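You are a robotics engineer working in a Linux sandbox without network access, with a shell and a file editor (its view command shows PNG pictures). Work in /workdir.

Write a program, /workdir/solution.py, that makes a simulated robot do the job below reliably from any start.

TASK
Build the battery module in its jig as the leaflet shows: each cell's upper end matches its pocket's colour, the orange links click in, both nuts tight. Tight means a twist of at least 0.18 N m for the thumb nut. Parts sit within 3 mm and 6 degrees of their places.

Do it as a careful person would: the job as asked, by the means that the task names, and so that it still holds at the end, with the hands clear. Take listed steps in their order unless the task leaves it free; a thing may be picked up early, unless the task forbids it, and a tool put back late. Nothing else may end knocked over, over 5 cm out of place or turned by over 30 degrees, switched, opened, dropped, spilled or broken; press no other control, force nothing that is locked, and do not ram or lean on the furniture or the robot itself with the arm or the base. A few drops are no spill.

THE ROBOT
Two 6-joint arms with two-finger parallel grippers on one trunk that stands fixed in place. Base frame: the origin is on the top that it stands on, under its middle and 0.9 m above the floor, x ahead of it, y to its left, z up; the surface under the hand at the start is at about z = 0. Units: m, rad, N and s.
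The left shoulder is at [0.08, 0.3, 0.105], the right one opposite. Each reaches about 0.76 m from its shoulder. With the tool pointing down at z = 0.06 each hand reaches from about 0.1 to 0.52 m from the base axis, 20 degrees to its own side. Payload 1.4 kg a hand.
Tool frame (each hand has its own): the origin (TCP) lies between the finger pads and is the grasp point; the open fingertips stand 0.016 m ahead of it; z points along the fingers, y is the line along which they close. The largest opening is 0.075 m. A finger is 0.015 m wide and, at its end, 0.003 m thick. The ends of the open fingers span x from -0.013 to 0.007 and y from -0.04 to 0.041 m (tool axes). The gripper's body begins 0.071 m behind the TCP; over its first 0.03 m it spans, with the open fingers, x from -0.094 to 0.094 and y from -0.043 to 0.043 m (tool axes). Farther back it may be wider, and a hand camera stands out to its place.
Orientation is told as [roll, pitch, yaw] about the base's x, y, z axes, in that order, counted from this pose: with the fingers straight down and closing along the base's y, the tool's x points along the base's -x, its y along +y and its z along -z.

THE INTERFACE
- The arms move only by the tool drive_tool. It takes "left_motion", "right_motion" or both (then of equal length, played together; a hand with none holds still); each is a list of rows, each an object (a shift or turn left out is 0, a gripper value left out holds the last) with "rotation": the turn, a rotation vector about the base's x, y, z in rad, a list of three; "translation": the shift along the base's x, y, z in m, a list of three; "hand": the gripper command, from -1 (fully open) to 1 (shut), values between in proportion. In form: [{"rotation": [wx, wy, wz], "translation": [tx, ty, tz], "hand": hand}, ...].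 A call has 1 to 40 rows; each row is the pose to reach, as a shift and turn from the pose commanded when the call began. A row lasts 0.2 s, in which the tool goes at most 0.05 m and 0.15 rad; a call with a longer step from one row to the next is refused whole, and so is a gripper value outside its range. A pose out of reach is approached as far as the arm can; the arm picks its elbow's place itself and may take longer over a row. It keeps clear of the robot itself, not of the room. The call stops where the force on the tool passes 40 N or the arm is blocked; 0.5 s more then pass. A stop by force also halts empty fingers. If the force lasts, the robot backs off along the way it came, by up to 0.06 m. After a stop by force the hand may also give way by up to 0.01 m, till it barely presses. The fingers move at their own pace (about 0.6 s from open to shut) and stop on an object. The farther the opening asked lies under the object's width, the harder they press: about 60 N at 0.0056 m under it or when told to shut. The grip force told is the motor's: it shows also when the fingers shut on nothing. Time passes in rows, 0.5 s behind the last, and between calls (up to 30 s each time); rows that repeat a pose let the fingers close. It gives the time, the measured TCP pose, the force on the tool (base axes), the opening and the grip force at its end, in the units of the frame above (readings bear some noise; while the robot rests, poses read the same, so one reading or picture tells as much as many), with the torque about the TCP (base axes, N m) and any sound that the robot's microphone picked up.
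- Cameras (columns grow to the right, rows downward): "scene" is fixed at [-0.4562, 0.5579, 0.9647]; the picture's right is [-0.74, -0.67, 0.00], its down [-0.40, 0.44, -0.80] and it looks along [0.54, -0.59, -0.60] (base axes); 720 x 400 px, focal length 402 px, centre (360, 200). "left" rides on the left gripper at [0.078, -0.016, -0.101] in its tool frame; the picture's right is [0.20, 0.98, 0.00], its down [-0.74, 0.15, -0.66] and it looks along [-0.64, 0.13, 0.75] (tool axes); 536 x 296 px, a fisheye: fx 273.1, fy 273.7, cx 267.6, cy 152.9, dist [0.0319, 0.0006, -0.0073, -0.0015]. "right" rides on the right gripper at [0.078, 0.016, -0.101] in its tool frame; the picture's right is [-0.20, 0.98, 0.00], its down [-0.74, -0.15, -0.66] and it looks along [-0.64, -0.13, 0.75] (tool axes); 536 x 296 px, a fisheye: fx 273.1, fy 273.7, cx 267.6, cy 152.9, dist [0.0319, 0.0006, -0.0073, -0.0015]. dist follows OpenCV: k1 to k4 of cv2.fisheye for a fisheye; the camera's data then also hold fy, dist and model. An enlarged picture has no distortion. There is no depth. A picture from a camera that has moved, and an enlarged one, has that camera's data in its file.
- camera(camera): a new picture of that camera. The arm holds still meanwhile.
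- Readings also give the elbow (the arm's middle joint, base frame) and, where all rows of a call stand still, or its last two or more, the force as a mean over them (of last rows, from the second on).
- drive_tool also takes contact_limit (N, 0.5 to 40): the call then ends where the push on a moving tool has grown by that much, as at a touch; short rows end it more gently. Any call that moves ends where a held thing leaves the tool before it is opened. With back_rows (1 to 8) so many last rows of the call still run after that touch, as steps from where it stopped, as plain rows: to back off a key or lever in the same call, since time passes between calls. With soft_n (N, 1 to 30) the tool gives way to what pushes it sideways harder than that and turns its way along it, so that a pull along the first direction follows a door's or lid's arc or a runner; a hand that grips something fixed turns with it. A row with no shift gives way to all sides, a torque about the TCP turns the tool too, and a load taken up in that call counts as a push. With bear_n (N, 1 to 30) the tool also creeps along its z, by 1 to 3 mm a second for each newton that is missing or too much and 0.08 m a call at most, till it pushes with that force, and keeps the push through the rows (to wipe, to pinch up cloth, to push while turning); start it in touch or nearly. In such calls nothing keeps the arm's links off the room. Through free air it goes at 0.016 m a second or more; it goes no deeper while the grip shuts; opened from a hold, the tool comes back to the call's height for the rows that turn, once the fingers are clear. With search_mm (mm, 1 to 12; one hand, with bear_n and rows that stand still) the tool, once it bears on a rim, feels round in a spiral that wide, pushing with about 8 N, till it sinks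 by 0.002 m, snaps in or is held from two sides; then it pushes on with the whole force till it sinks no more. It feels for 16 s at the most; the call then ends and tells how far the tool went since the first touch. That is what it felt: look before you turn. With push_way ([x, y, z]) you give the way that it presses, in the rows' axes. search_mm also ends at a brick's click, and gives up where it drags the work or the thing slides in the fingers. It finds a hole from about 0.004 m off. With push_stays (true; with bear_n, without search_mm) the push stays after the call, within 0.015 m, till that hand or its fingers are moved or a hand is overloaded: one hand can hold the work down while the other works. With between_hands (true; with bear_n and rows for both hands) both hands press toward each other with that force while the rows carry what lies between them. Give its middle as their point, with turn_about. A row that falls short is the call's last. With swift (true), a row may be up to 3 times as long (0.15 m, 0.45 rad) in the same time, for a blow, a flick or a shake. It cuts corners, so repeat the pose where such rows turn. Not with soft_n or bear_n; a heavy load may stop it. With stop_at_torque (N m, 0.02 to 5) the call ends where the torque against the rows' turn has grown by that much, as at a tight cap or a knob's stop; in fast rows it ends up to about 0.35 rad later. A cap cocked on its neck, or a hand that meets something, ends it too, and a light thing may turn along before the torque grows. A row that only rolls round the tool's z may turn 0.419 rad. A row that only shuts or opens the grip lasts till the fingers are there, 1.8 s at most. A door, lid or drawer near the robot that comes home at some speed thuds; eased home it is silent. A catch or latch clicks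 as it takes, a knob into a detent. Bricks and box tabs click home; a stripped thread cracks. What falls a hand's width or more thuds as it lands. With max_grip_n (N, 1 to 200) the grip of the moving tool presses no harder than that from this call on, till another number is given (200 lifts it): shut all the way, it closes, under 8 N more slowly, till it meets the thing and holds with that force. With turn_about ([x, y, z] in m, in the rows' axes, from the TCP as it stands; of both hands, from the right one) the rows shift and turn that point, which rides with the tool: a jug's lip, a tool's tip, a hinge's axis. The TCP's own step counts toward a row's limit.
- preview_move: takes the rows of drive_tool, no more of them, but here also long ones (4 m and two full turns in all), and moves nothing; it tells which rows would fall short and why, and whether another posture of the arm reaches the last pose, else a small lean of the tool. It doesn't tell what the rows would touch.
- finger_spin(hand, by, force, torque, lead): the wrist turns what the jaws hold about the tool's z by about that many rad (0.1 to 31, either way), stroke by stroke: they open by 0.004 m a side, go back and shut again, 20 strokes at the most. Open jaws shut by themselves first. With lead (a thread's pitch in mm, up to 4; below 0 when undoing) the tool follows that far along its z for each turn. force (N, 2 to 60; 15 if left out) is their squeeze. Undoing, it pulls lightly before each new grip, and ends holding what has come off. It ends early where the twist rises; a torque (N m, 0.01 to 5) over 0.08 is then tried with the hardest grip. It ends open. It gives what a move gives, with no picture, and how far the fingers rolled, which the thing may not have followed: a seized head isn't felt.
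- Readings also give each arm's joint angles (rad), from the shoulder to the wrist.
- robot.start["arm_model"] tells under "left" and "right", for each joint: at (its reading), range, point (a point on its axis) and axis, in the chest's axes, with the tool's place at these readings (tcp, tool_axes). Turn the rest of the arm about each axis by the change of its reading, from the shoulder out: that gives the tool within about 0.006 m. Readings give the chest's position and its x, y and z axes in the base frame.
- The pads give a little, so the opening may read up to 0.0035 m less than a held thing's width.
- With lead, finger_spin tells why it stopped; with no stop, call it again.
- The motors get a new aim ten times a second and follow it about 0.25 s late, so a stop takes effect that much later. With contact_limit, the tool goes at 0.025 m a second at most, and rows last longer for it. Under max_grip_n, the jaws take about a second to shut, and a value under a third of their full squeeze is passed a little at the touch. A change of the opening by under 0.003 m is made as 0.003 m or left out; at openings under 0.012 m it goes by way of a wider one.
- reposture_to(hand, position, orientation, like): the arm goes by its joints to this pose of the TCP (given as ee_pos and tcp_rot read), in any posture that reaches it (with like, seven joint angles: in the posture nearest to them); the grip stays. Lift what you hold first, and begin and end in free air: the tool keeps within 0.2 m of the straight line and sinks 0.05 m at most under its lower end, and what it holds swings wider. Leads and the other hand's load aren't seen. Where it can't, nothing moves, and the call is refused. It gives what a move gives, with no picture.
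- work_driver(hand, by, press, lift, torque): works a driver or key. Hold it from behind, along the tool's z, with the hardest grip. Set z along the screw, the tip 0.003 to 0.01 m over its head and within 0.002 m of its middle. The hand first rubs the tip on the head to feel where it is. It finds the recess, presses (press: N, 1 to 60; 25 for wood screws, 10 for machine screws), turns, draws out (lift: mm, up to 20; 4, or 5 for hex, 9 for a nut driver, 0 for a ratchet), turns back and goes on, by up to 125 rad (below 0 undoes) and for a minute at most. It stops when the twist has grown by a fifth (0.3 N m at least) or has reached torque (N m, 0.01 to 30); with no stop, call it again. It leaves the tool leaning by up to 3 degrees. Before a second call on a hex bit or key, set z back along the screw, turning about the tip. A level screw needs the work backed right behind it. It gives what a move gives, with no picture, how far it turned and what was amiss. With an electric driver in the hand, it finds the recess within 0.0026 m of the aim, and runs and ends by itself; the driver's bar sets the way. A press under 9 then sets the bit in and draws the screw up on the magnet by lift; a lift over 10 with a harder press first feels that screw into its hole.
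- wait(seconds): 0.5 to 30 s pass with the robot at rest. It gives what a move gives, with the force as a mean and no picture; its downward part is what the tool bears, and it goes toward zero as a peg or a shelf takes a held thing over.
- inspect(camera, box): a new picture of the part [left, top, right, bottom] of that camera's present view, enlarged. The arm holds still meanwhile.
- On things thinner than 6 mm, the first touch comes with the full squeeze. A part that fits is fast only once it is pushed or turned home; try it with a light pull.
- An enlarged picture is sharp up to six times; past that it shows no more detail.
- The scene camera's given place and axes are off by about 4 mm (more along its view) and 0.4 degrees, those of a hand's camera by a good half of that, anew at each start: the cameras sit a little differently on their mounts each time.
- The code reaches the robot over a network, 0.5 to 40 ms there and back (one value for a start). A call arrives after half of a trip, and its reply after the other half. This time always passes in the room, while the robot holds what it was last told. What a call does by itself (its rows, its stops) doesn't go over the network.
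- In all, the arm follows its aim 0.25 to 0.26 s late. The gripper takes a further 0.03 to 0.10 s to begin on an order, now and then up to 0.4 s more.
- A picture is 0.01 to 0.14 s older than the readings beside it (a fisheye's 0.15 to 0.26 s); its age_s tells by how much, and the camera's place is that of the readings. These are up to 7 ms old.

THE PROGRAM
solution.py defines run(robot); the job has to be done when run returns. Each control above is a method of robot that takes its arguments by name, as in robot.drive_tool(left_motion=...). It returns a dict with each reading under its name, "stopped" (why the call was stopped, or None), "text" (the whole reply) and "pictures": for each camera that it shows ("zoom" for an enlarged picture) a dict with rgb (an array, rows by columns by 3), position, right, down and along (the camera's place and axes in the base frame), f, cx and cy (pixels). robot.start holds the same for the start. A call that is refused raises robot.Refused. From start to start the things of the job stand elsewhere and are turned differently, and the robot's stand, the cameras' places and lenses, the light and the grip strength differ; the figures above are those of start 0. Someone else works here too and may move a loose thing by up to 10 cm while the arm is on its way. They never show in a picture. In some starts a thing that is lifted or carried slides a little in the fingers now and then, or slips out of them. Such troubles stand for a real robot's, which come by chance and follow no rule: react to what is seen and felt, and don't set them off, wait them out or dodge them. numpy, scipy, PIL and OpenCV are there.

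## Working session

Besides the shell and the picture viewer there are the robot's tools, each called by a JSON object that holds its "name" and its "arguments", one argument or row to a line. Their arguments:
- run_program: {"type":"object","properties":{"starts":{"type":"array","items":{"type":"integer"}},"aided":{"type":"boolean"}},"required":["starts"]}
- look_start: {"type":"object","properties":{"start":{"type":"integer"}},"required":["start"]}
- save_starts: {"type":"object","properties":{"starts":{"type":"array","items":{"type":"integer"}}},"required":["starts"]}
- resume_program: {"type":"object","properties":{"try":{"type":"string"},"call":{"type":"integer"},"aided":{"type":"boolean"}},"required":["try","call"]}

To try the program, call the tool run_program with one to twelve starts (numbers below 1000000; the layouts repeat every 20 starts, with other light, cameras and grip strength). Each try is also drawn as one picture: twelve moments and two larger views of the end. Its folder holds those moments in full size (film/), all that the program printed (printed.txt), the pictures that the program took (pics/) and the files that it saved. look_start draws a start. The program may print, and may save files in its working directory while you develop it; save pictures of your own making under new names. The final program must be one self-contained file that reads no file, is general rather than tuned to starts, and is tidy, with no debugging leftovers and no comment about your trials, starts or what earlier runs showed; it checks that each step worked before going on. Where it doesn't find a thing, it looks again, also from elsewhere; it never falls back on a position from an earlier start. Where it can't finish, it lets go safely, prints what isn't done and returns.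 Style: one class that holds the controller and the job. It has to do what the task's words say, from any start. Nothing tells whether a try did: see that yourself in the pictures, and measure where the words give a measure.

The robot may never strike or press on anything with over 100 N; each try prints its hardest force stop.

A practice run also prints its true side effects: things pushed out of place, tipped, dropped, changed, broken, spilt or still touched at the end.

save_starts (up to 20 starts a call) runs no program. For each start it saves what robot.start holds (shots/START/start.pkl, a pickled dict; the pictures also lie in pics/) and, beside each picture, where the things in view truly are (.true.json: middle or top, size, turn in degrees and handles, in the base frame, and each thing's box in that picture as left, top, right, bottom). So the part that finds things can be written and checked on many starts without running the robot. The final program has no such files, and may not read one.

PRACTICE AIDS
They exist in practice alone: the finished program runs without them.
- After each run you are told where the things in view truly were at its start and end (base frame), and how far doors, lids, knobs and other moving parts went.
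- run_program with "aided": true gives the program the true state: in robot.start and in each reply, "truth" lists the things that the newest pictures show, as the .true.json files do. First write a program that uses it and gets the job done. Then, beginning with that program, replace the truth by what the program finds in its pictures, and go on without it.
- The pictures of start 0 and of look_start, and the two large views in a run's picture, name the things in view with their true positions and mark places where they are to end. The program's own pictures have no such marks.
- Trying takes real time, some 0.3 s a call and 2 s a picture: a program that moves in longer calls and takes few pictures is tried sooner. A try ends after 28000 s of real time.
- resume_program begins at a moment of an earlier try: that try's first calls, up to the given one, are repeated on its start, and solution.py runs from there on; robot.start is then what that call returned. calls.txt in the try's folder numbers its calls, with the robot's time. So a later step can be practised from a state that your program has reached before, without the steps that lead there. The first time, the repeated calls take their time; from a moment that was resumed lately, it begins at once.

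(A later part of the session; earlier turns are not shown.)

{"name": "resume_program", "arguments": {
  "try": "027_start117",
  "call": 83
}}

```text
start 117: the program ran to its end; ended at 222 s after 88 calls; force stops 0; side effects: none; picture: runs/028_start117/film.png
truly, at the start (base frame, m): module cell middle [0.284, 0.401, 0.045], turned -90.0 degrees; module cell middle [0.284, 0.329, 0.045], turned -90.0 degrees; module cell middle [0.284, 0.365, 0.045], turned -90.0 degrees; module cell middle [0.284, 0.293, 0.045], turned -90.0 degrees; module cell middle [0.284, 0.257, 0.045], turned -90.0 degrees; module cell middle [0.328, 0.401, 0.045], turned -90.0 degrees; module cell middle [0.328, 0.329, 0.045], turned -90.0 degrees; module cell middle [0.328, 0.365, 0.045], turned -90.0 degrees; module cell middle [0.328, 0.293, 0.045], turned -90.0 degrees; module cell middle [0.328, 0.257, 0.045], turned -90.0 degrees; upper cell holder middle [0.356, 0.127, 0.018], turned -90.0 degrees; protection board middle [0.386, 0.329, 0.023], turned -90.0 degrees; module lid middle [0.382, -0.214, 0.026], turned -90.0 degrees; cell link middle [0.286, -0.132, 0.019], turned -90.0 degrees; cell link middle [0.286, -0.17, 0.019], turned -90.0 degrees; cell link middle [0.286, -0.208, 0.019], turned -90.0 degrees
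truly, at the end (base frame, m): module cell middle [0.284, 0.401, 0.045], turned -90.0 degrees; module cell middle [0.284, 0.329, 0.045], turned -90.0 degrees; module cell middle [0.284, 0.365, 0.045], turned -90.0 degrees; module cell middle [0.284, 0.293, 0.045], turned -90.0 degrees; module cell middle [0.24, 0.071, 0.05], turned -29.0 degrees; module cell middle [0.328, 0.401, 0.045], turned -90.0 degrees; module cell middle [0.328, 0.329, 0.045], turned -90.0 degrees; module cell middle [0.328, 0.365, 0.045], turned -90.0 degrees; module cell middle [0.239, 0.127, 0.05], turned -95.0 degrees; module cell middle [0.328, 0.257, 0.045], turned -90.0 degrees; upper cell holder middle [0.356, 0.127, 0.018], turned -90.0 degrees; protection board middle [0.386, 0.329, 0.023], turned -90.0 degrees; module lid middle [0.382, -0.214, 0.026], turned -90.0 degrees; cell link middle [0.286, -0.132, 0.019], turned -90.0 degrees; cell link middle [0.286, -0.17, 0.019], turned -90.0 degrees; cell link middle [0.286, -0.208, 0.019], turned -90.0 degrees
done
cpu 8 pics 20
```

```bash
cd /workdir; ls; ls runs | tail -20; wc -l src/*.py; cat src/core.py
```

```text
__pycache__
dev
lay.py
mont.py
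pics
runs
shots
solution.py
src
start0
023_start1
023_start3
023_start4
024_start1
024_start3
024_start4
024_start5
024_start6
024_start7
025_start28
025_start31
025_start33
026_start31
027_start114
027_start115
027_start116
027_start117
027_start118
027_start119
028_start117
  566 src/core.py
  251 src/ctl.py
  114 src/devtail.py
  631 src/job.py
    4 src/tail.py
   29 src/x1.py
    2 src/x2.py
   24 src/x3.py
   11 src/x4.py
 1632 total
"""Builds the battery module: cells, upper holder, links, protection board, lid and thumb nuts.

Lengths are in mm and angles in rad. Poses are 4 x 4 matrices. A part's frame lies in the middle of
its underside. A hand's frame lies at its TCP, with z toward the wrist and x away from its camera.
"""

import colorsys
import contextlib
import itertools
from types import SimpleNamespace

import cv2
import numpy as np
from scipy.optimize import least_squares, lsq_linear
from scipy.spatial.transform import Rotation

HANDS = ("left", "right")
JOINTS = [0, 1, 3, 4, 5, 6]
STRAIGHTEST_ELBOW = 0.85
DEG = np.pi / 180

# A finger's cross-sections: height, front edge, and the inner and outer face beyond half the opening.
FINGER = np.array([[-15.5, 4.3, 0.0, 2.65], [-8.6, 10.8, 0.0, 4.0], [-0.6, 18.0, 0.1, 5.45],
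                   [9.4, 27.2, 0.7, 7.1], [19.4, 36.3, 1.35, 10.7], [34.4, 49.9, 2.3, 17.1],
                   [49.4, 63.4, 3.15, 23.4], [70.0, 82.0, 3.15, 27.0]])
FINGER_BACK = -6.2
FINGER_TIP = 15.5
WIDEST = 75.0
GRIP_FORCE, RUNNING_GRIP, TIGHTENING_GRIP = 30, 25, 58
TIGHT = 0.25

MAT = 12.0
TRAVEL = 168.0
LEVELS = (MAT, 0, 28, 45, 65, 86, 105)
WIDE_BOX = [100, 0, 436, 170]

# The module, in the frame of its base. Even pockets are red, odd ones blue.
POCKETS = np.array([[(i // 5 - 0.5) * 33, (i % 5 - 2) * 28] for i in range(10)])
STUDS = np.array([[0.0, -82.0], [0.0, 82.0]])
CELL, CAP = 65.0, 8.8
POCKET_FLOOR, POCKET_RIM, POST_TOP, STUD_TOP = 5.0, 19.0, 62.0, 113.0
LINK_SEAT, HOLDER_TOP, LID_TOP, THREAD_TOP = 72.0, 74.0, 100.5, 106.0

# Offsets (x, y, yaw) that are tried in turn where a part does not go in at once.
SEARCH = [(0, 0, 0)] * 2 + [(x * reach, y * reach, yaw * reach * DEG) for reach in (1, 1.8) for x, y, yaw in (
    (0, 1, 0), (0, -1, 0), (1, 0, 0), (-1, 0, 0), (0, 0, 0.5), (0, 0, -0.5), (0.7, 0.7, 0), (-0.7, -0.7, 0),
    (0.7, -0.7, 0), (-0.7, 0.7, 0))]

# Weights of red, green and blue that make a colour stand out. Under ANY, every change of colour counts.
BRIGHT = np.array([1, 1, 1]) / 3
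RED = np.array([1, -0.5, -0.5])
BLUE = np.array([-0.7, -0.3, 1])
GREEN = np.array([-0.5, 1, -0.5])
ORANGE = np.array([1, 0, -1.0])
YELLOW = np.array([0.5, 0.5, -1])
ANY = np.zeros(3)

# How far a fit may leave its guess: along x, y, z and about them.
FREE = (20, 20, 20, 6 * DEG, 6 * DEG, 6 * DEG)
LYING = (10, 10, 1.5, 0.3 * DEG, 0.3 * DEG, 6 * DEG)
FALLEN = (8, 8, 8, 5 * DEG, 5 * DEG, 5 * DEG)


def pose(xyz=(0, 0, 0), yaw=0.0, roll=0.0, pitch=0.0):
    result = np.eye(4)
    result[:3, :3] = Rotation.from_euler("xyz", [roll, pitch, yaw]).as_matrix()
    result[:len(xyz), 3] = xyz
    return result


def from_twist(twist):
    result = np.eye(4)
    result[:3, :3], result[:3, 3] = cv2.Rodrigues(np.array(twist[3:], float))[0], twist[:3]
    return result


def to_twist(frame):
    return np.r_[frame[:3, 3], Rotation.from_matrix(frame[:3, :3]).as_rotvec()]


def inverse(frame):
    return np.linalg.inv(frame)


def apply(frame, points):
    return np.asarray(points, float) @ frame[:3, :3].T + frame[:3, 3]


def gap(start, end):
    """Shift and turn, along the room's axes, that lead from one pose to another."""
    return np.r_[end[:3, 3] - start[:3, 3], Rotation.from_matrix(end[:3, :3] @ start[:3, :3].T).as_rotvec()]


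def shifted(frame, change):
    """The pose after a shift and turn along the room's axes."""
    result = from_twist(np.r_[change, np.zeros(6 - len(change))])
    result[:3, :3] = result[:3, :3] @ frame[:3, :3]
    result[:3, 3] += frame[:3, 3]
    return result


def raised(frame, height):
    return shifted(frame, [0, 0, height])


def at_height(frame, z):
    return raised(frame, z - frame[2, 3])


def yaw_of(frame):
    return np.arctan2(frame[1, 0], frame[0, 0])


def roll_of(frame):
    return np.arctan2(frame[2, 1], frame[2, 2])


def attitude(frame):
    """The roll in whole quarter turns at which a part at this pose would come to rest."""
    return round(roll_of(frame) / (np.pi / 2)) % 4 * np.pi / 2


def lean_of(frame):
    return np.arccos(np.clip(frame[2, 2], -1, 1))


def upright(frame):
    return pose(frame[:3, 3], yaw_of(frame))


def levelled(frame):
    """The pose set upright if it nearly is."""
    return upright(frame) if lean_of(frame) < 6 * DEG else frame


def between(start, end, stride, home_yaw):
    """Poses along the straight way from start to end, both included, that never face away from the home yaw."""
    a, b = (np.r_[frame[:3, 3], Rotation.from_matrix((pose(yaw=-home_yaw) @ frame)[:3, :3]).as_euler("xyz")]
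            for frame in (start, end))
    count = int(max(np.linalg.norm(b[:3] - a[:3]) / stride, np.linalg.norm(b[3:] - a[3:]) / 0.12)) + 2
    return [pose([x, y, z], yaw + home_yaw, roll, pitch) for x, y, z, roll, pitch, yaw in np.linspace(a, b, count)]


def distance(a, b):
    """Distance between two poses as seen from above."""
    return np.linalg.norm(a[:2, 3] - b[:2, 3])


# A part's look is a table of points on its edges. Each row holds the point, the edge's direction,
# the direction across it, and the colour weights under which the picture gets darker that way.

def line_edge(start, end, across, colour, count=8):
    start, end = np.array(start, float), np.array(end, float)
    along = (end - start) / np.linalg.norm(end - start)
    points = start + (np.arange(count)[:, None] + 0.5) / count * (end - start)
    return np.c_[points, np.tile(np.r_[along, across, colour], (count, 1))]


def round_edge(xy, z, radius, colour, count=16):
    angles = np.arange(count) * 2 * np.pi / count
    out = np.c_[np.cos(angles), np.sin(angles), np.zeros(count)]
    return np.c_[np.r_[xy, z] + radius * out, np.cross([0, 0, 1], out), out, np.tile(colour, (count, 1))]


def oblong_edge(half_x, half_y, z, colour, counts=(16, 30)):
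    return np.vstack([line_edge([-half_x, s * half_y, z], [half_x, s * half_y, z], [0, s, 0], colour, counts[0])
                      for s in (-1, 1)]
                     + [line_edge([s * half_x, -half_y, z], [s * half_x, half_y, z], [s, 0, 0], colour, counts[1])
                        for s in (-1, 1)])


def facing(edges, eye):
    """Which of these edge points have their outer side toward the eye."""
    return ((eye - edges[:, :3]) * edges[:, 6:9]).sum(1) > 0


def outline(top, bottom, eye):
    """The outline that the edges of a straight body's two ends give it, from any side."""
    rows = []
    for edges, up in ((top, 1), (bottom, -1)):
        edges = edges[facing(edges, eye) != (up * (eye[2] - edges[:, 2]) > 0)]
        edges[:, 8] = up
        rows.append(edges)
    return np.vstack(rows)


def rod_edge(xy, low, high, radius, eye, colour, count=8):
    """The two sides of an upright cylinder as seen from the eye."""
    sight = eye[:2] - xy
    turn = np.arccos(min(1, radius / np.linalg.norm(sight)))
    sides = []
    for angle in np.arctan2(sight[1], sight[0]) + np.array([-turn, turn]):
        out = np.array([np.cos(angle), np.sin(angle), 0])
        sides.append(line_edge(np.r_[xy, low] + radius * out, np.r_[xy, high] + radius * out, out, colour, count))
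    return np.vstack(sides)


def rod_points(xy, low, high, radius):
    return np.vstack([round_edge(xy, z, radius, BRIGHT, 12)[:, :3] for z in (low, high)])


def finger_look(eye):
    edges = []
    for side in (-1, 1):
        front = np.c_[FINGER[:, 1], side * (WIDEST / 2 + FINGER[:, 2]), FINGER[:, 0]]
        back = np.c_[np.full(len(FINGER), FINGER_BACK), side * (WIDEST / 2 + FINGER[:, 3]), FINGER[:, 0]]
        for i in range(6):
            edges += [line_edge(front[i], front[i + 1], [0, -side, 0], -BRIGHT, 5),
                      line_edge(back[i], back[i + 1], [0, side, 0], -BRIGHT, 5)]
        edges.append(line_edge(back[0] - [0, side * 1.4, 0], back[0] - [0, side * 0.5, 0], [0, 0, -1], -BRIGHT, 4))
    return np.vstack(edges)


def base_look(eye):
    edges = []
    for i, pocket in enumerate(POCKETS):
        colour = (RED, BLUE)[i % 2]
        edges += [round_edge(pocket, POCKET_RIM, 13.2, colour), round_edge(pocket, POCKET_RIM, 11.1, -colour)]
    edges += [rod_edge(stud, 28, 58, 9, eye, -BRIGHT) for stud in STUDS]
    return np.vstack(edges)


def cell_look(upper, lower=None):
    """A cell's upper cap or, if the other cap's colour is given too, the whole cell."""
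    def look(eye):
        edges = [] if lower is None else [rod_edge([0, 0], 10, CELL - 10, 9, eye, ANY)]
        for colour, end, up in [(upper, CELL, 1)] + [(lower, 0, -1)] * (lower is not None):
            rim, collar = (round_edge([0, 0], end - up * depth, 8.9, colour, 32) for depth in (0.5, CAP))
            end_shows = up * (eye[2] - end) > 0
            rim, collar = rim[facing(rim, eye) != end_shows], collar[facing(collar, eye)]
            rim[:, 8], collar[:, 6:9] = up, [0, 0, -up]
            edges += [rim, collar]
            if up * (eye[2] - end) > 0.3 * np.linalg.norm(eye):
                edges.append(round_edge([0, 0], end, 3.9 if colour is RED else 4.6, -colour))
        return np.vstack(edges)
    return look


def holder_look(eye):
    return np.vstack([oblong_edge(30, 95, 12, BRIGHT)] + [round_edge(xy, 12, 9.8, -BRIGHT) for xy in POCKETS]
                     + [round_edge(xy, 12, 3.4, -BRIGHT, 12) for xy in STUDS])


def link_look(eye):
    body = outline(*(oblong_edge(25.9, 9.3, z, ORANGE, (20, 10)) for z in (11.8, 3.9)), eye)
    if eye[2] > 0.3 * np.linalg.norm(eye):
        return np.vstack([oblong_edge(18, 3, 13, -RED, (8, 2)), body])
    contacts = np.vstack([round_edge([x, 0], 0, 7.6, ANY) for x in (-16.5, 16.5)])
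    return np.vstack([contacts[facing(contacts, eye) | (eye[2] < 0)], body])


def board_look(eye):
    return np.vstack([oblong_edge(22, 88, 13, GREEN)] + [round_edge(xy, 13, 3.4, -GREEN) for xy in STUDS])


def lid_look(eye):
    return np.vstack([outline(oblong_edge(30, 95, 26.5, BLUE), oblong_edge(30, 95, 0, BLUE), eye),
                      oblong_edge(17.2, 42, 26.5, BRIGHT, (8, 14))] + [round_edge(xy, 26.5, 3.4, -BRIGHT) for xy in STUDS])


def nut_look(eye):
    hole = round_edge([0, 0], 13 * (eye[2] > 0), 3.25, ANY, 32)
    head = outline(round_edge([0, 0], 13, 12.7, YELLOW, 36), round_edge([0, 0], 4.2, 12.7, YELLOW, 36), eye)
    return np.vstack([hole, head]) if abs(eye[2]) > 0.3 * np.linalg.norm(eye) else head


def kind(name, look, colour, hues, size, face, span, grip, sure=0.68, whole_look=None):
    """A kind of part.

    Its coloured face lies at height face. It is span wide where the TCP takes it, at height grip.
    A picture shows it if more than the share sure of its edge points agree.
    """
    return SimpleNamespace(name=name, look=look, whole_look=whole_look or look, colour=colour, hues=hues, sure=sure,
                           size=np.array(size), round=size[0] == size[1], face=face, span=span, grip=grip)


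RED_CELL = kind("red cell", cell_look(RED), RED, (-25, 14), (18, 18, CELL), 63, 18, 61, whole_look=cell_look(RED, BLUE))
BLUE_CELL = kind("blue cell", cell_look(BLUE), BLUE, (190, 245), (18, 18, CELL), 63, 18, 61, whole_look=cell_look(BLUE, RED))
HOLDER = kind("upper holder", holder_look, BRIGHT, None, (60, 190, 12), 12, 60, 18)
LINK = kind("link", link_look, ORANGE, (11, 40), (52, 19, 13), 9, 52, 20.5, sure=0.6)
BOARD = kind("protection board", board_look, GREEN, (100, 180), (44, 176, 22), 13, 34, 30.5, sure=0.6)
LID = kind("lid", lid_look, BLUE, (190, 245), (60, 190, 26.5), 20, 60, 20)
NUT = kind("thumb nut", nut_look, YELLOW, (31, 68), (26, 26, 13), 10, 25, 19)
SLEEVE = kind("cell sleeve", None, BRIGHT, None, (15, 15, CELL - 2 * CAP), 30, 18, 0)
KIT = [(RED_CELL, 5), (BLUE_CELL, 5), (HOLDER, 1), (LINK, 5), (BOARD, 1), (LID, 1), (NUT, 2)]
KINDS = [kind for kind, _ in KIT]
CELLS, PLATES = [RED_CELL, BLUE_CELL], [HOLDER, BOARD, LID]


def rim_of(kind, placed):
    """Points round a part's top and bottom."""
    half_x, half_y, height = kind.size * [0.5, 0.5, 1]
    return apply(placed, np.vstack([(round_edge([0, 0], z, half_x, BRIGHT) if kind.round else
                                     oblong_edge(half_x, half_y, z, BRIGHT))[:, :3] for z in (height, 0)]))


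def underside(kind, placed):
    return rim_of(kind, placed)[:, 2].min()


def resting(kind, roll):
    """The pose of a part that rests over the origin, rolled over by this angle."""
    rolled = pose(roll=roll) @ pose([0, 0, -kind.size[2] / 2])
    return raised(rolled, -underside(kind, rolled))


def pinch_point(kind):
    """The point of a part, a little under its top, about which the fingers may take it from any side."""
    return np.array([0, 0, kind.grip - FINGER_TIP + (6 if kind in CELLS else 3)])


def hold_at(kind, roll, point, lean, turn):
    """The hand's pose in the frame of a part that rests at this roll, leaning about the line along which it closes."""
    room = (apply(resting(kind, roll), point)[2] - 2 - 5 * abs(np.sin(lean))) / np.cos(lean)
    depth = min(pinch_point(kind)[2] + FINGER_TIP - kind.grip, room)
    return pose(point, roll=lean - roll) @ pose([0, 0, FINGER_TIP - depth], turn)


def holds_for(kind, roll):
    """All the ways to hold a part that rests at this roll, each with its lean."""
    points = [pinch_point(kind)] + [[0, 0, z] for z in (42, 32, 22, 12) if kind in CELLS and roll]
    spins = np.arange(0, 180, 22.5) * DEG if kind.round and not roll else [0]
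    leans = np.array([0] if kind in PLATES else [0, -15, 15, -30, 30]) * DEG
    return [(pose(yaw=spin) @ hold_at(kind, roll, point, lean, turn), lean)
            for spin, point, lean, turn in itertools.product(spins, points, leans, (-np.pi / 2, np.pi / 2))]


def look_of(kind, placed):
    """Of a cell that stands only the upper cap is sure to show."""
    return kind.look if lean_of(placed) < 25 * DEG else kind.whole_look


def project(view, points):
    seen = apply(view.inward, points)
    return seen[..., :2] / np.maximum(seen[..., 2:], 1) * view.focal + view.centre


def on_level(view, pixels, z):
    """Where the rays through these pixels meet the level plane at height z."""
    pixels = np.asarray(pixels, float)
    rays = np.c_[(pixels - view.centre) / view.focal, np.ones(len(pixels))] @ view.camera[:3, :3].T
    eye = view.camera[:3, 3]
    return (eye + rays * ((z - eye[2]) / np.minimum(rays[:, 2:], -1e-3)))[:, :2]


def without(view, *bodies):
    """The view with the outline of each body (a cloud of points) counted as hidden."""
    hidden = view.hidden.copy()
    for points in bodies:
        hull = cv2.convexHull(np.clip(project(view, points), -9000, 9000).astype(np.int32))
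        cv2.fillConvexPoly(hidden, hull, 1)
        cv2.polylines(hidden, [hull], True, 1, 5)
    return SimpleNamespace(**{**vars(view), "hidden": hidden})


def in_sight(view, pixels):
    size = np.array(view.hidden.shape[::-1])
    column, row = np.clip(np.round(pixels), 0, size - 1).astype(int).T
    return (pixels > 2).all(1) & (pixels < size - 3).all(1) & (view.hidden[row, column] == 0)


def match_edges(view, edges, placed, window):
    """For each edge point in sight: the point, the picture's edge nearby, its normal, and if there is one."""
    edges = edges[in_sight(view, project(view, apply(placed, edges[:, :3])))]
    if len(edges) == 0:
        return edges[:, :3], np.zeros((0, 2)), np.zeros((0, 2)), np.zeros(0, bool)
    at, along, across = (project(view, apply(placed, edges[:, :3] + 0.1 * step))
                         for step in (0, edges[:, 3:6], edges[:, 6:9]))
    normal = (along - at)[:, ::-1] * [1, -1]
    normal *= (np.sign((normal * (across - at)).sum(1)) / (np.linalg.norm(normal, axis=1) + 1e-9))[:, None]
    steps = np.arange(-window - 1, window + 1.01, 0.5)
    grid = (at[:, None] + steps[:, None] * normal[:, None]).astype(np.float32)
    colours = cv2.remap(view.rgb, grid[..., 0], grid[..., 1], cv2.INTER_LINEAR, borderMode=cv2.BORDER_REPLICATE)
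    change, weights = colours[:, :-2] - colours[:, 2:], edges[:, None, 9:]
    drop = np.where(weights.any(2), (change * weights).sum(2), np.linalg.norm(change, axis=2))
    crests = (drop[:, 1:-1] >= drop[:, :-2]) & (drop[:, 1:-1] >= drop[:, 2:])
    best = np.argmax(crests * drop[:, 1:-1] * (1 - 0.3 * (steps[2:-2] / window) ** 2), axis=1) + 1
    before, peak, after = (drop[np.arange(len(best)), best + i] for i in (-1, 0, 1))
    offset = steps[best + 1] + np.clip((before - after) / np.minimum(before - 2 * peak + after, -1e-6) / 4, -0.5, 0.5)
    distinct = peak > np.clip(colours.mean((1, 2)) / 25, 1.5, 4)
    return edges[:, :3], at + offset[:, None] * normal, normal, distinct & (peak >= before) & (peak >= after)


def fit(view, look, guess, freedom, windows=(10, 6, 3, 2)):
    """Lays a look on the picture. Gives its pose, how many points agree, and their share of those in sight and of all."""
    placed, prior = guess, np.diag(1 / np.square(freedom))
    for window in windows:
        edges = look(apply(inverse(placed), view.camera[:3, 3]))
        points, found, normal, good = match_edges(view, edges, placed, window)
        if good.sum() < 6:
            return SimpleNamespace(pose=guess, count=0, share=0.0, whole=0.0)
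        points, found, normal = points[good], found[good], normal[good]
        for _ in range(4):
            relative = view.inward @ placed
            seen = apply(relative, points)
            miss = ((project(view, apply(placed, points)) - found) * normal).sum(1)
            slope = np.c_[normal, -(normal * seen[:, :2]).sum(1) / seen[:, 2]] * view.focal / seen[:, 2:]
            slope = slope @ relative[:3, :3]
            jacobian = np.c_[slope, np.cross(points, slope)]
            weighted = jacobian.T / (1 + (6 * miss / window) ** 2)
            pull = weighted @ miss + prior @ to_twist(inverse(guess) @ placed)
            placed = placed @ from_twist(-np.linalg.solve(weighted @ jacobian + prior, pull))
    count = int((np.abs(miss) < 1.2).sum())
    return SimpleNamespace(pose=placed, count=count, share=count / len(good), whole=count / len(edges))


def blobs(view, colour):
    """Outlines of the patches of a colour, at several thresholds."""
    total = view.rgb.sum(2)
    if colour is BRIGHT:
        strength, thresholds = total / np.median(total[view.hidden == 0]), (1.9, 1.65, 1.45, 1.3, 1.15)
    else:
        strength, thresholds = view.rgb @ colour.astype(np.float32) / (total + 30), (0.26, 0.19, 0.14, 0.1, 0.065, 0.04)
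    for threshold in thresholds:
        mask = ((strength > threshold) & (view.hidden == 0)).astype(np.uint8)
        for contour in cv2.findContours(mask, cv2.RETR_LIST, cv2.CHAIN_APPROX_NONE)[0]:
            if cv2.contourArea(contour, oriented=True) < -40:
                yield contour[:, 0]


def patches(view, colour, z):
    """The patches of a colour, laid on the level plane at height z."""
    return [on_level(view, blob, z).astype(np.float32) for blob in blobs(view, colour)]


def round_patches(view, colour, z, smallest, largest):
    """The middles of the round patches of a colour whose radius lies in this range."""
    middles = []
    for patch in patches(view, colour, z):
        middle, radius = cv2.minEnclosingCircle(patch)
        if (smallest < radius < largest and cv2.contourArea(cv2.convexHull(patch)) > 0.65 * np.pi * radius ** 2
                and all(np.hypot(*np.subtract(middle, other)) > radius for other in middles)):
            middles.append(middle)
    return middles


def find_base(view, near=None):
    """The module base, told by the chequer of its pocket rims, or None. Near a known pose seven rims will do."""
    red, blue = (round_patches(view, colour, MAT + POCKET_RIM, 10.5, 17) for colour in (RED, BLUE))
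    rims, pattern = np.array([complex(*middle) for middle in red + blue]), POCKETS @ [1, 1j]
    wrong_colour = 99 * (np.arange(10)[:, None] % 2 != (np.arange(len(rims)) >= len(red)))
    best = []
    for a, b in np.argwhere(np.abs(np.abs(rims[:, None] - rims) - 28) < 4.5):
        for pocket in (0, 1, 2, 3, 5, 6, 7, 8):
            turn = (rims[b] - rims[a]) / 28j
            middle = rims[a] - pattern[pocket] * turn
            placed = pose([middle.real, middle.imag, MAT], np.angle(turn))
            miss = np.abs((middle + pattern * turn)[:, None] - rims) + wrong_colour
            pairs = [(i, j) for i, j in enumerate(miss.argmin(1)) if miss[i, j] < 7]
            if len(pairs) > len(best) and (near is None or distance(near, placed) < 40 and abs(gap(near, placed)[5]) < 0.5):
                best, guess = pairs, placed
    if len(best) < (9 if near is None else 7):
        return None
    pockets, seen = np.array(best).T
    points = np.c_[POCKETS[pockets], np.full(len(best), POCKET_RIM)]
    pixels = project(view, np.c_[rims[seen].real, rims[seen].imag, np.full(len(best), MAT + POCKET_RIM)])
    twist = least_squares(lambda x: np.r_[(project(view, apply(guess @ from_twist(x), points)) - pixels).ravel(),
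                                          x / FREE], np.zeros(6), x_scale=FREE).x
    found = fit(view, base_look, guess @ from_twist(twist), FREE, (8, 5, 3, 2))
    return found.pose if found.share > 0.55 else None


def guesses_on(view, kind, level, roll=0.0):
    """Poses in which a part that rests on this level, rolled over so far, would make a patch of the picture."""
    rest, guesses = resting(kind, roll), []
    size = np.ptp(rim_of(kind, rest), axis=0)
    face = level + kind.face * size[2] / kind.size[2]
    if abs(size[0] - size[1]) < 1:
        return [pose([*xy, level]) @ rest
                for xy in round_patches(view, kind.colour, face, 0.425 * size[0], 0.6 * size[0] + 3)]
    wanted = np.sort(size[:2])
    for patch in patches(view, kind.colour, face):
        middle, sides, angle = cv2.minAreaRect(patch)
        guess = pose([*middle, level], (angle + 90 * ((sides[0] > sides[1]) != (size[0] > size[1]))) * DEG) @ rest
        if ((np.sort(sides) > 0.9 * wanted - 2).all() and (np.sort(sides) < 1.08 * wanted + 1.2 * size[2]).all()
                and all(distance(guess, other) > 4 for other in guesses)):
            guesses.append(guess)
    return guesses


def cap_places(view, colour):
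    """Where the patches of a colour would be if they were cell caps, going by their size."""
    places = []
    for blob in blobs(view, colour):
        rays = np.c_[(blob - view.centre) / view.focal, np.ones(len(blob))]
        rays /= np.linalg.norm(rays, axis=1, keepdims=True)
        middle = (rays.min(0) + rays.max(0)) / 2
        place = apply(view.camera, middle * 9.8 / np.linalg.norm(rays - middle, axis=1).max())
        if -40 < place[2] < 130 and all(np.linalg.norm(place - other) > 6 for other in places):
            places.append(place)
    return places


def fallen_cells(view, kind):
    """Poses in which a lying or leaning cell would make a pale patch of the picture, or a red and a blue one."""
    eye = view.camera[:3, 3]
    guesses = [guess @ pose([0, 0, -CAP]) for level in LEVELS[:5] for roll in (-np.pi / 2, np.pi / 2)
               for guess in guesses_on(view, SLEEVE, level, roll)]
    for pair in itertools.product(*(cap_places(view, colour) for colour in (kind.colour, BLUE if kind is RED_CELL else RED))):
        sight = (pair - eye) / (eye - pair)[:, 2:]
        flat = eye + sight * (CELL - CAP) / max(np.linalg.norm(sight[0] - sight[1]), 1e-3)
        for upper, lower in (pair, flat):
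            x, y, z = upper - lower
            if abs(np.linalg.norm([x, y, z]) - (CELL - CAP)) < 14 and np.abs((upper - pair[0], lower - pair[1])).max() < 45:
                guesses.append(pose((upper + lower) / 2, np.arctan2(x, -y), np.arctan2(np.hypot(x, y), z)) @ pose([0, 0, -CELL / 2]))
    sleeves = [colours_at(view, apply(guess, np.outer(np.linspace(15, 50, 8), [0, 0, 1]))) for guess in guesses]
    pale = 0.9 * np.median(view.rgb[view.hidden == 0].min(1))
    return [guess for guess, colours in zip(guesses, sleeves) if (colours.min(1) > pale).sum() > 4]


def find_parts(view, kind, anywhere=False):
    """The poses of the parts of a kind that stand on the mat or, if so asked, lie anywhere and anyhow."""
    trials = [(guess, LYING, 0) for guess in guesses_on(view, kind, MAT)]
    if anywhere and kind in CELLS:
        trials += [(guess, LYING, 0.87) for level in (0, MAT + POCKET_FLOOR, 29) for guess in guesses_on(view, kind, level)]
        trials += [(guess, FALLEN, 0.78) for guess in fallen_cells(view, kind)]
    elif anywhere:
        rolls = np.array([0] + [2] * (kind not in PLATES) + [1, 3] * (kind is LINK)) * np.pi / 2
        trials += [(guess, FALLEN, 0.8 if roll else 0.66)
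                   for roll in rolls for level in LEVELS for guess in guesses_on(view, kind, level, roll)]
    ranked, found = [], []
    for guess, freedom, least in trials:
        result = fit(view, look_of(kind, guess), guess, freedom, (14, 9, 5, 3, 2))
        if (result.share > kind.sure and result.whole > least and result.count > 24 and coloured(view, kind, result.pose)
                and (abs(result.pose[2, 3] - guess[2, 3]) < 7 or freedom is FALLEN and underside(kind, result.pose) > -8)):
            ranked.append((result.share - 0.08 * (least > 0), result.pose))
    for _, placed in sorted(ranked, key=lambda option: -option[0]):
        if not any(coincide(view, kind, placed, other) for other in found):
            found.append(placed)
    return [oriented(view, kind, placed) for placed in found]


def coincide(view, kind, a, b):
    """Whether parts at these two poses would show their colour at the same spot of the picture."""
    seen = apply(view.inward, [apply(placed, pinch_point(kind)) for placed in (a, b)])
    return np.linalg.norm(seen[0] - seen[1] * seen[0, 2] / seen[1, 2]) < 10


def colours_at(view, points):
    """The colours at those of these points that are in sight."""
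    pixels = project(view, points)
    column, row = np.round(pixels[in_sight(view, pixels)]).astype(int).T
    return view.rgb[row, column]


def coloured(view, kind, placed):
    """Whether a part at this pose shows its colour, near the edge of its face."""
    half_x, half_y = kind.size[:2] / 2 - 2.2
    top = max(kind.face, kind.size[2] * (kind is not BOARD))
    points = round_edge([0, 0], top, half_x, RED) if kind.round else oblong_edge(half_x, half_y, top, RED)
    colours = colours_at(view, apply(placed, points[:, :3]))
    if len(colours) < 6:
        return False
    hue, saturation, _ = colorsys.rgb_to_hsv(*np.median(colours, axis=0))
    if kind.hues is None:
        return saturation < 0.28
    return saturation > 0.22 and kind.hues[0] < (360 * hue + 60) % 360 - 60 < kind.hues[1]


def oriented(view, kind, placed):
    """Of a part's two like poses the one with its x ahead, or with a positive roll, or with the connector toward -y."""
    flip = roll_of(placed) < 0 if attitude(placed) else np.cos(yaw_of(placed)) < 0
    if kind is BOARD:
        ends = [(colours_at(view, apply(placed, round_edge([0, y], 19, 4, RED)[:, :3])) @ ORANGE).sum() for y in (-62, 62)]
        flip = ends[1] > ends[0]
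    return placed @ pose(yaw=np.pi * flip)
```

```bash
cd /workdir; cat src/ctl.py
```

```text
class ModuleBuilder:
    """Drives the two arms and does the job."""

    def __init__(self, robot):
        self.robot = robot
        self.readings = robot.start
        self.arms = {hand: self.new_arm(hand) for hand in HANDS}
        self.base = None
        self.main, self.helper = HANDS
        self.loose, self.fitted = [], []
        self.upset, self.last_seen = set(), None
        self.dice = np.random.default_rng(0)
        self.snaps, self.twists = 0, []

    # ---- Kinematics ----

    def new_arm(self, hand):
        start = self.robot.start
        model, picture = start["arm_model"][hand], start["pictures"][hand]
        chest = np.array(start["chest position"])
        axes = np.array(model["axis"])[JOINTS]
        tool, camera = pose(1000 * (chest + model["tcp"])), pose(1000 * np.array(picture["position"]))
        tool[:3, :3] = Rotation.from_matrix(np.array(model["tool_axes"]).T * [-1, 1, -1]).as_matrix()
        camera[:3, :3] = Rotation.from_matrix(np.c_[picture["right"], picture["down"], picture["along"]]).as_matrix()
        limits = np.array(model["range"])[JOINTS] + [0.03, -0.03]
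        limits[2, 0] = STRAIGHTEST_ELBOW
        return SimpleNamespace(
            axes=axes / np.linalg.norm(axes, axis=1)[:, None], pivots=1000 * (chest + np.array(model["point"])[JOINTS]),
            home=np.array(model["at"])[JOINTS], limits=limits, tool=tool,
            mount=inverse(self.read_pose(hand)) @ camera, offsets=np.zeros(6), shift=np.zeros(3),
            aim=self.read_pose(hand), rests=1, sightings=[], held=None, side=1 if hand == "left" else -1,
            lens=(picture["f"], [picture["cx"], picture["cy"]], picture["rgb"].shape[1::-1]))

    def read_pose(self, hand):
        roll, pitch, yaw = self.readings[hand + "_tcp_rot"]
        return pose(1000 * np.array(self.readings[hand + "_ee_pos"]), yaw, roll, pitch)

    def read_joints(self, hand):
        return np.array(self.readings[hand + "_joint angles"])[JOINTS]

    def width(self, hand):
        return 1000 * self.readings[hand + "_width"]

    def chain(self, hand, joints):
        """The hand's pose at these joint angles, and its Jacobian."""
        arm, frame, axes, pivots = self.arms[hand], np.eye(4), [], []
        for axis, pivot, angle in zip(arm.axes, arm.pivots, joints - arm.home):
            axes.append(frame[:3, :3] @ axis)
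            pivots.append(apply(frame, pivot))
            link = from_twist(np.r_[pivot, angle * axis])
            link[:3, 3] -= link[:3, :3] @ pivot
            frame = frame @ link
        frame = frame @ arm.tool
        return frame, np.c_[np.cross(axes, frame[:3, 3] - np.array(pivots)), axes].T

    def correction(self, hand, joints):
        """What turns a pose as read into the true one, in this posture."""
        arm = self.arms[hand]
        return pose(arm.shift) @ self.chain(hand, joints + arm.offsets)[0] @ inverse(self.chain(hand, joints)[0])

    def hand_pose(self, hand):
        return self.correction(hand, self.read_joints(hand)) @ self.read_pose(hand)

    def solve(self, hand, goal, joints=None):
        """Joint readings that bring the hand to the goal, and the pose reached: at a limit it leans."""
        arm = self.arms[hand]
        joints = np.clip(self.read_joints(hand) if joints is None else joints, *arm.limits.T)
        weights = np.array([1, 1, 1, 30, 30, 100])
        for _ in range(25):
            frame, jacobian = self.chain(hand, joints + arm.offsets)
            frame = shifted(frame, arm.shift)
            step = lsq_linear(weights[:, None] * jacobian, weights * gap(frame, goal),
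                              np.clip(arm.limits.T - joints, -0.4, 0.4), method="bvls").x
            if np.abs(step).max() < 2e-5:
                break
            joints = joints + step
        return joints, frame

    def reaches(self, hand, goal, lean=0.5 * DEG):
        miss = gap(self.solve(hand, goal, self.arms[hand].home)[1], goal)
        return np.linalg.norm(miss[:3]) < 1 and np.linalg.norm(miss[3:5]) < lean and abs(miss[5]) < 0.5 * DEG + lean / 4

    # ---- Motion ----

    def drive(self, hand, changes, opening=None, **options):
        """Plays rows, each a shift and turn from the commanded pose, and keeps track of that pose.

        Raises InterruptedError if the held part has left the fingers.
        """
        arm = self.arms[hand]
        rows = [{"translation": [float(v) / 1000 for v in change[:3]], "rotation": [float(v) for v in change[3:]]}
                for change in changes]
        if opening is not None:
            rows[0]["hand"] = float(np.clip(1 - 2 * opening / WIDEST, -1, 1))
        self.readings = self.robot.drive_tool(**{hand + "_motion": rows}, **options)
        whole = not self.readings["stopped"] and "out of reach" not in self.readings["text"]
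        arm.aim = shifted(arm.aim, changes[-1])
        if not whole:
            self.reset_aim(hand)
        self.snaps += "snap" in self.readings["text"]
        if arm.held and (self.width(hand) < arm.held.kind.span - 6 or "left the tool" in self.readings["text"]):
            self.upset.add(arm.held.kind.name)
            self.last_seen, arm.held = self.hand_pose(hand)[:2, 3], None
            self.move(hand, raised(self.hand_pose(hand), 25))
            raise InterruptedError
        return whole

    def reset_aim(self, hand):
        """Takes the pose as read for the commanded one, after a stop or a push has shifted that unseen."""
        self.arms[hand].aim, self.arms[hand].rests = self.read_pose(hand), 0

    def refine_aim(self, hand):
        """In free air the hand comes to rest, on average, where it is commanded."""
        arm = self.arms[hand]
        slack = gap(arm.aim, self.read_pose(hand))
        arm.rests = 1 if np.linalg.norm(slack[:3]) > 11 else min(arm.rests + 1, 8)
        arm.aim = shifted(arm.aim, slack / arm.rests)

    def withdraw(self, hand, goal):
        """Goes from a push to a pose in free air."""
        for _ in range(4):
            self.move(hand, goal, stride=10)
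            self.reset_aim(hand)
            if self.hand_pose(hand)[2, 3] > goal[2, 3] - 5:
                return
        raise RuntimeError(f"the {hand} hand does not come clear")

    def follow(self, hand, frames, opening=None):
        """Leads the hand through these poses and comes to rest. False if it was stopped."""
        arm, joints = self.arms[hand], self.read_joints(hand)
        slack, aims = gap(self.read_pose(hand), arm.aim), [arm.aim]
        for i, frame in enumerate(frames, 1):
            joints, reached = self.solve(hand, frame, joints)
            aim = shifted(inverse(self.correction(hand, joints)) @ reached, (1 - i / len(frames)) * slack)
            step, last = gap(aims[-1], aim), aims[-1]
            count = int(max(np.linalg.norm(step[:3]) / 45, np.linalg.norm(step[3:]) / 0.14)) + 1
            aims += [shifted(last, step * (k + 1) / count) for k in range(count)]
        aims = aims[1:] + aims[-1:] * 2
        return all(self.drive(hand, [gap(arm.aim, aim) for aim in aims[first:first + 40]], opening)
                   for first in range(0, len(aims), 40))

    def move(self, hand, goal, opening=None, stride=30):
        return self.follow(hand, between(self.hand_pose(hand), goal, stride, self.inward_yaw(hand) / 2)[1:], opening)

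    def route(self, hand, goal):
        """Poses that lead over all that stands on the way, to the goal or above it."""
        held, points = self.arms[hand].held, self.obstacles()
        hang, radius = FINGER_TIP, 55
        if held:
            corners = np.vstack([rim_of(held.kind, pose(-frame[:3, 3]) @ frame @ held.relative)
                                 for frame in (self.hand_pose(hand), goal)])
            hang, radius = max(hang, -corners[:, 2].min()), max(radius, np.linalg.norm(corners[:, :2], axis=1).max() + 15)
        frames, heights = between(self.hand_pose(hand), goal, 25, self.inward_yaw(hand) / 2), []
        for frame in frames:
            away = np.linalg.norm(points[:, :2] - frame[:2, 3], axis=1)
            tops = (points[:, 2] - np.clip(away - radius, 0, 60))[away < radius + 90]
            heights.append(max(frame[2, 3], tops.max(initial=MAT + 20) + hang + 15 + 70 * np.sin(lean_of(levelled(frame)))))
        heights = np.minimum(np.maximum.accumulate(heights), np.maximum.accumulate(heights[::-1])[::-1])
        heights[:-1] = np.maximum(heights[:-1], heights[1:])
        return [at_height(frame, z) for frame, z in zip(frames, heights)]

    def travel(self, hand, goal, opening=None):
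        """Rises, crosses over, and stops at or above the goal."""
        for _ in range(5):
            frames = self.route(hand, goal)
            if frames[0][2, 3] > self.hand_pose(hand)[2, 3] + 4 and not self.move(hand, frames[0]):
                continue
            self.follow(hand, frames[1:], opening)
            self.refine_aim(hand)
            if np.linalg.norm(gap(self.hand_pose(hand), frames[-1])[:3]) < 10:
                return
        raise RuntimeError(f"the {hand} hand does not get where it is sent")

    def grip(self, hand, opening, **options):
        self.drive(hand, [np.zeros(6)] * 2, opening, **options)

    def pinch(self, hand):
        """Shuts the fingers, with the command brought down to the hand so that it does not creep up meanwhile."""
        surplus = max(gap(self.read_pose(hand), self.arms[hand].aim)[2] - 1, 0)
        self.drive(hand, [np.r_[0, 0, -surplus, 0, 0, 0]] * 2, 0, max_grip_n=GRIP_FORCE)

    def settle(self, hand, goal, tolerance=0.6, tries=5):
        """Works off what friction leaves between the hand and the goal. False if something is in the way."""
        goal = self.solve(hand, goal)[1]
        for attempt in range(tries + 1):
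            miss = gap(self.hand_pose(hand), goal)
            size = max(np.linalg.norm(miss[:3] * [1, 1, 0.6]), 80 * np.linalg.norm(miss[3:]))
            if size < tolerance or size > 10 or attempt == tries:
                return size < 3.5
            self.drive(hand, [miss] * 2)

    # ---- Vision ----

    def look(self, hand, points=None):
        """A picture from the hand's camera, enlarged round these points if there are any."""
        box = WIDE_BOX
        if points is not None:
            focal, centre, size = self.arms[hand].lens
            seen = apply(inverse(self.hand_pose(hand) @ self.arms[hand].mount), points)
            radius = np.linalg.norm(seen[:, :2], axis=1, keepdims=True)
            pixels = seen[:, :2] / radius * np.arctan2(radius, seen[:, 2:]) * 1.01 * focal + centre
            low, high = pixels.min(0) - 8, pixels.max(0) + 8
            if (low > 0).all() and (high < size).all():
                box = [int(value) for value in (*low, *high)]
        return self.new_view(hand, self.robot.inspect(camera=hand, box=box)["pictures"]["zoom"])

    def new_view(self, hand, picture):
        frame = self.hand_pose(hand)
        camera = frame @ self.arms[hand].mount
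        view = SimpleNamespace(rgb=cv2.GaussianBlur(picture["rgb"].astype(np.float32), (0, 0), 0.7),
                               focal=picture["f"], centre=np.array([picture["cx"], picture["cy"]]) - 0.5,
                               camera=camera, inward=inverse(camera), hand=frame,
                               hidden=np.zeros(picture["rgb"].shape[:2], np.uint8))
        bodies = [[(x, y, z) for x in (-8, 94) for y in (-43, 43) for z in (66, 90)]]
        for side in (-1, 1):
            for part in (FINGER[:4], FINGER[3:]):
                bodies.append([(x, side * (self.width(hand) / 2 + y), z) for z, front, inner, outer in part
                               for x, y in ((front, inner), (FINGER_BACK, inner), (FINGER_BACK, outer))])
        return without(view, *(apply(frame, body) for body in bodies))

    def calibrate_mount(self, hand, view):
        """Finds the camera's true place on the hand from the outline of the open fingers."""
        view.hidden[:] = 0
        freedom = (4, 4, 4, 0.3 * DEG, 0.3 * DEG, 0.3 * DEG)
        best = max((fit(view, finger_look, view.hand @ pose([0, y, z]), freedom, (14, 8, 4, 2))
                    for y in (-4, 0, 4) for z in (-6, 0, 6)), key=lambda found: found.count)
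        if best.share > 0.7:
            self.arms[hand].mount = inverse(best.pose) @ view.camera
        return best.share > 0.7

    def calibrate_arm(self, hand, view, base):
        """Adds a sighting of the module base and fits the joints' offsets to all of this arm's sightings."""
        arm = self.arms[hand]
        arm.sightings.append((self.read_joints(hand), self.read_pose(hand), inverse(view.hand) @ base))
        anchored = any(other.sightings for other in self.arms.values() if other is not arm)
        anchor = self.base if anchored else base
        offsets = np.array([1.0 if anchored else 0.01, 0.7, 0.7, 2.5, 2.5, 2.5]) * DEG
        spread = np.r_[offsets, [15, 15, 8] if anchored else [0.1, 0.1, 8], [0.01, 0.01, 1e-4] if anchored else [50, 50, 1]]
        noise = np.array([1, 1, 0.7, 0.25 * DEG, 0.25 * DEG, 0.6 * DEG])

        def misses(values):
            arm.offsets, arm.shift = values[:6], values[6:9]
            placed = pose(np.r_[anchor[:2, 3] + values[9:11], MAT], yaw_of(anchor) + values[11])
            return np.concatenate([gap(self.correction(hand, joints) @ read @ seen, placed) / noise
                                   for joints, read, seen in arm.sightings] + [values / spread])

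        values = least_squares(misses, np.zeros(12), x_scale=spread).x
        arm.offsets, arm.shift = values[:6], values[6:9]
        self.base = pose(np.r_[anchor[:2, 3] + values[9:11], MAT], yaw_of(anchor) + values[11])
```

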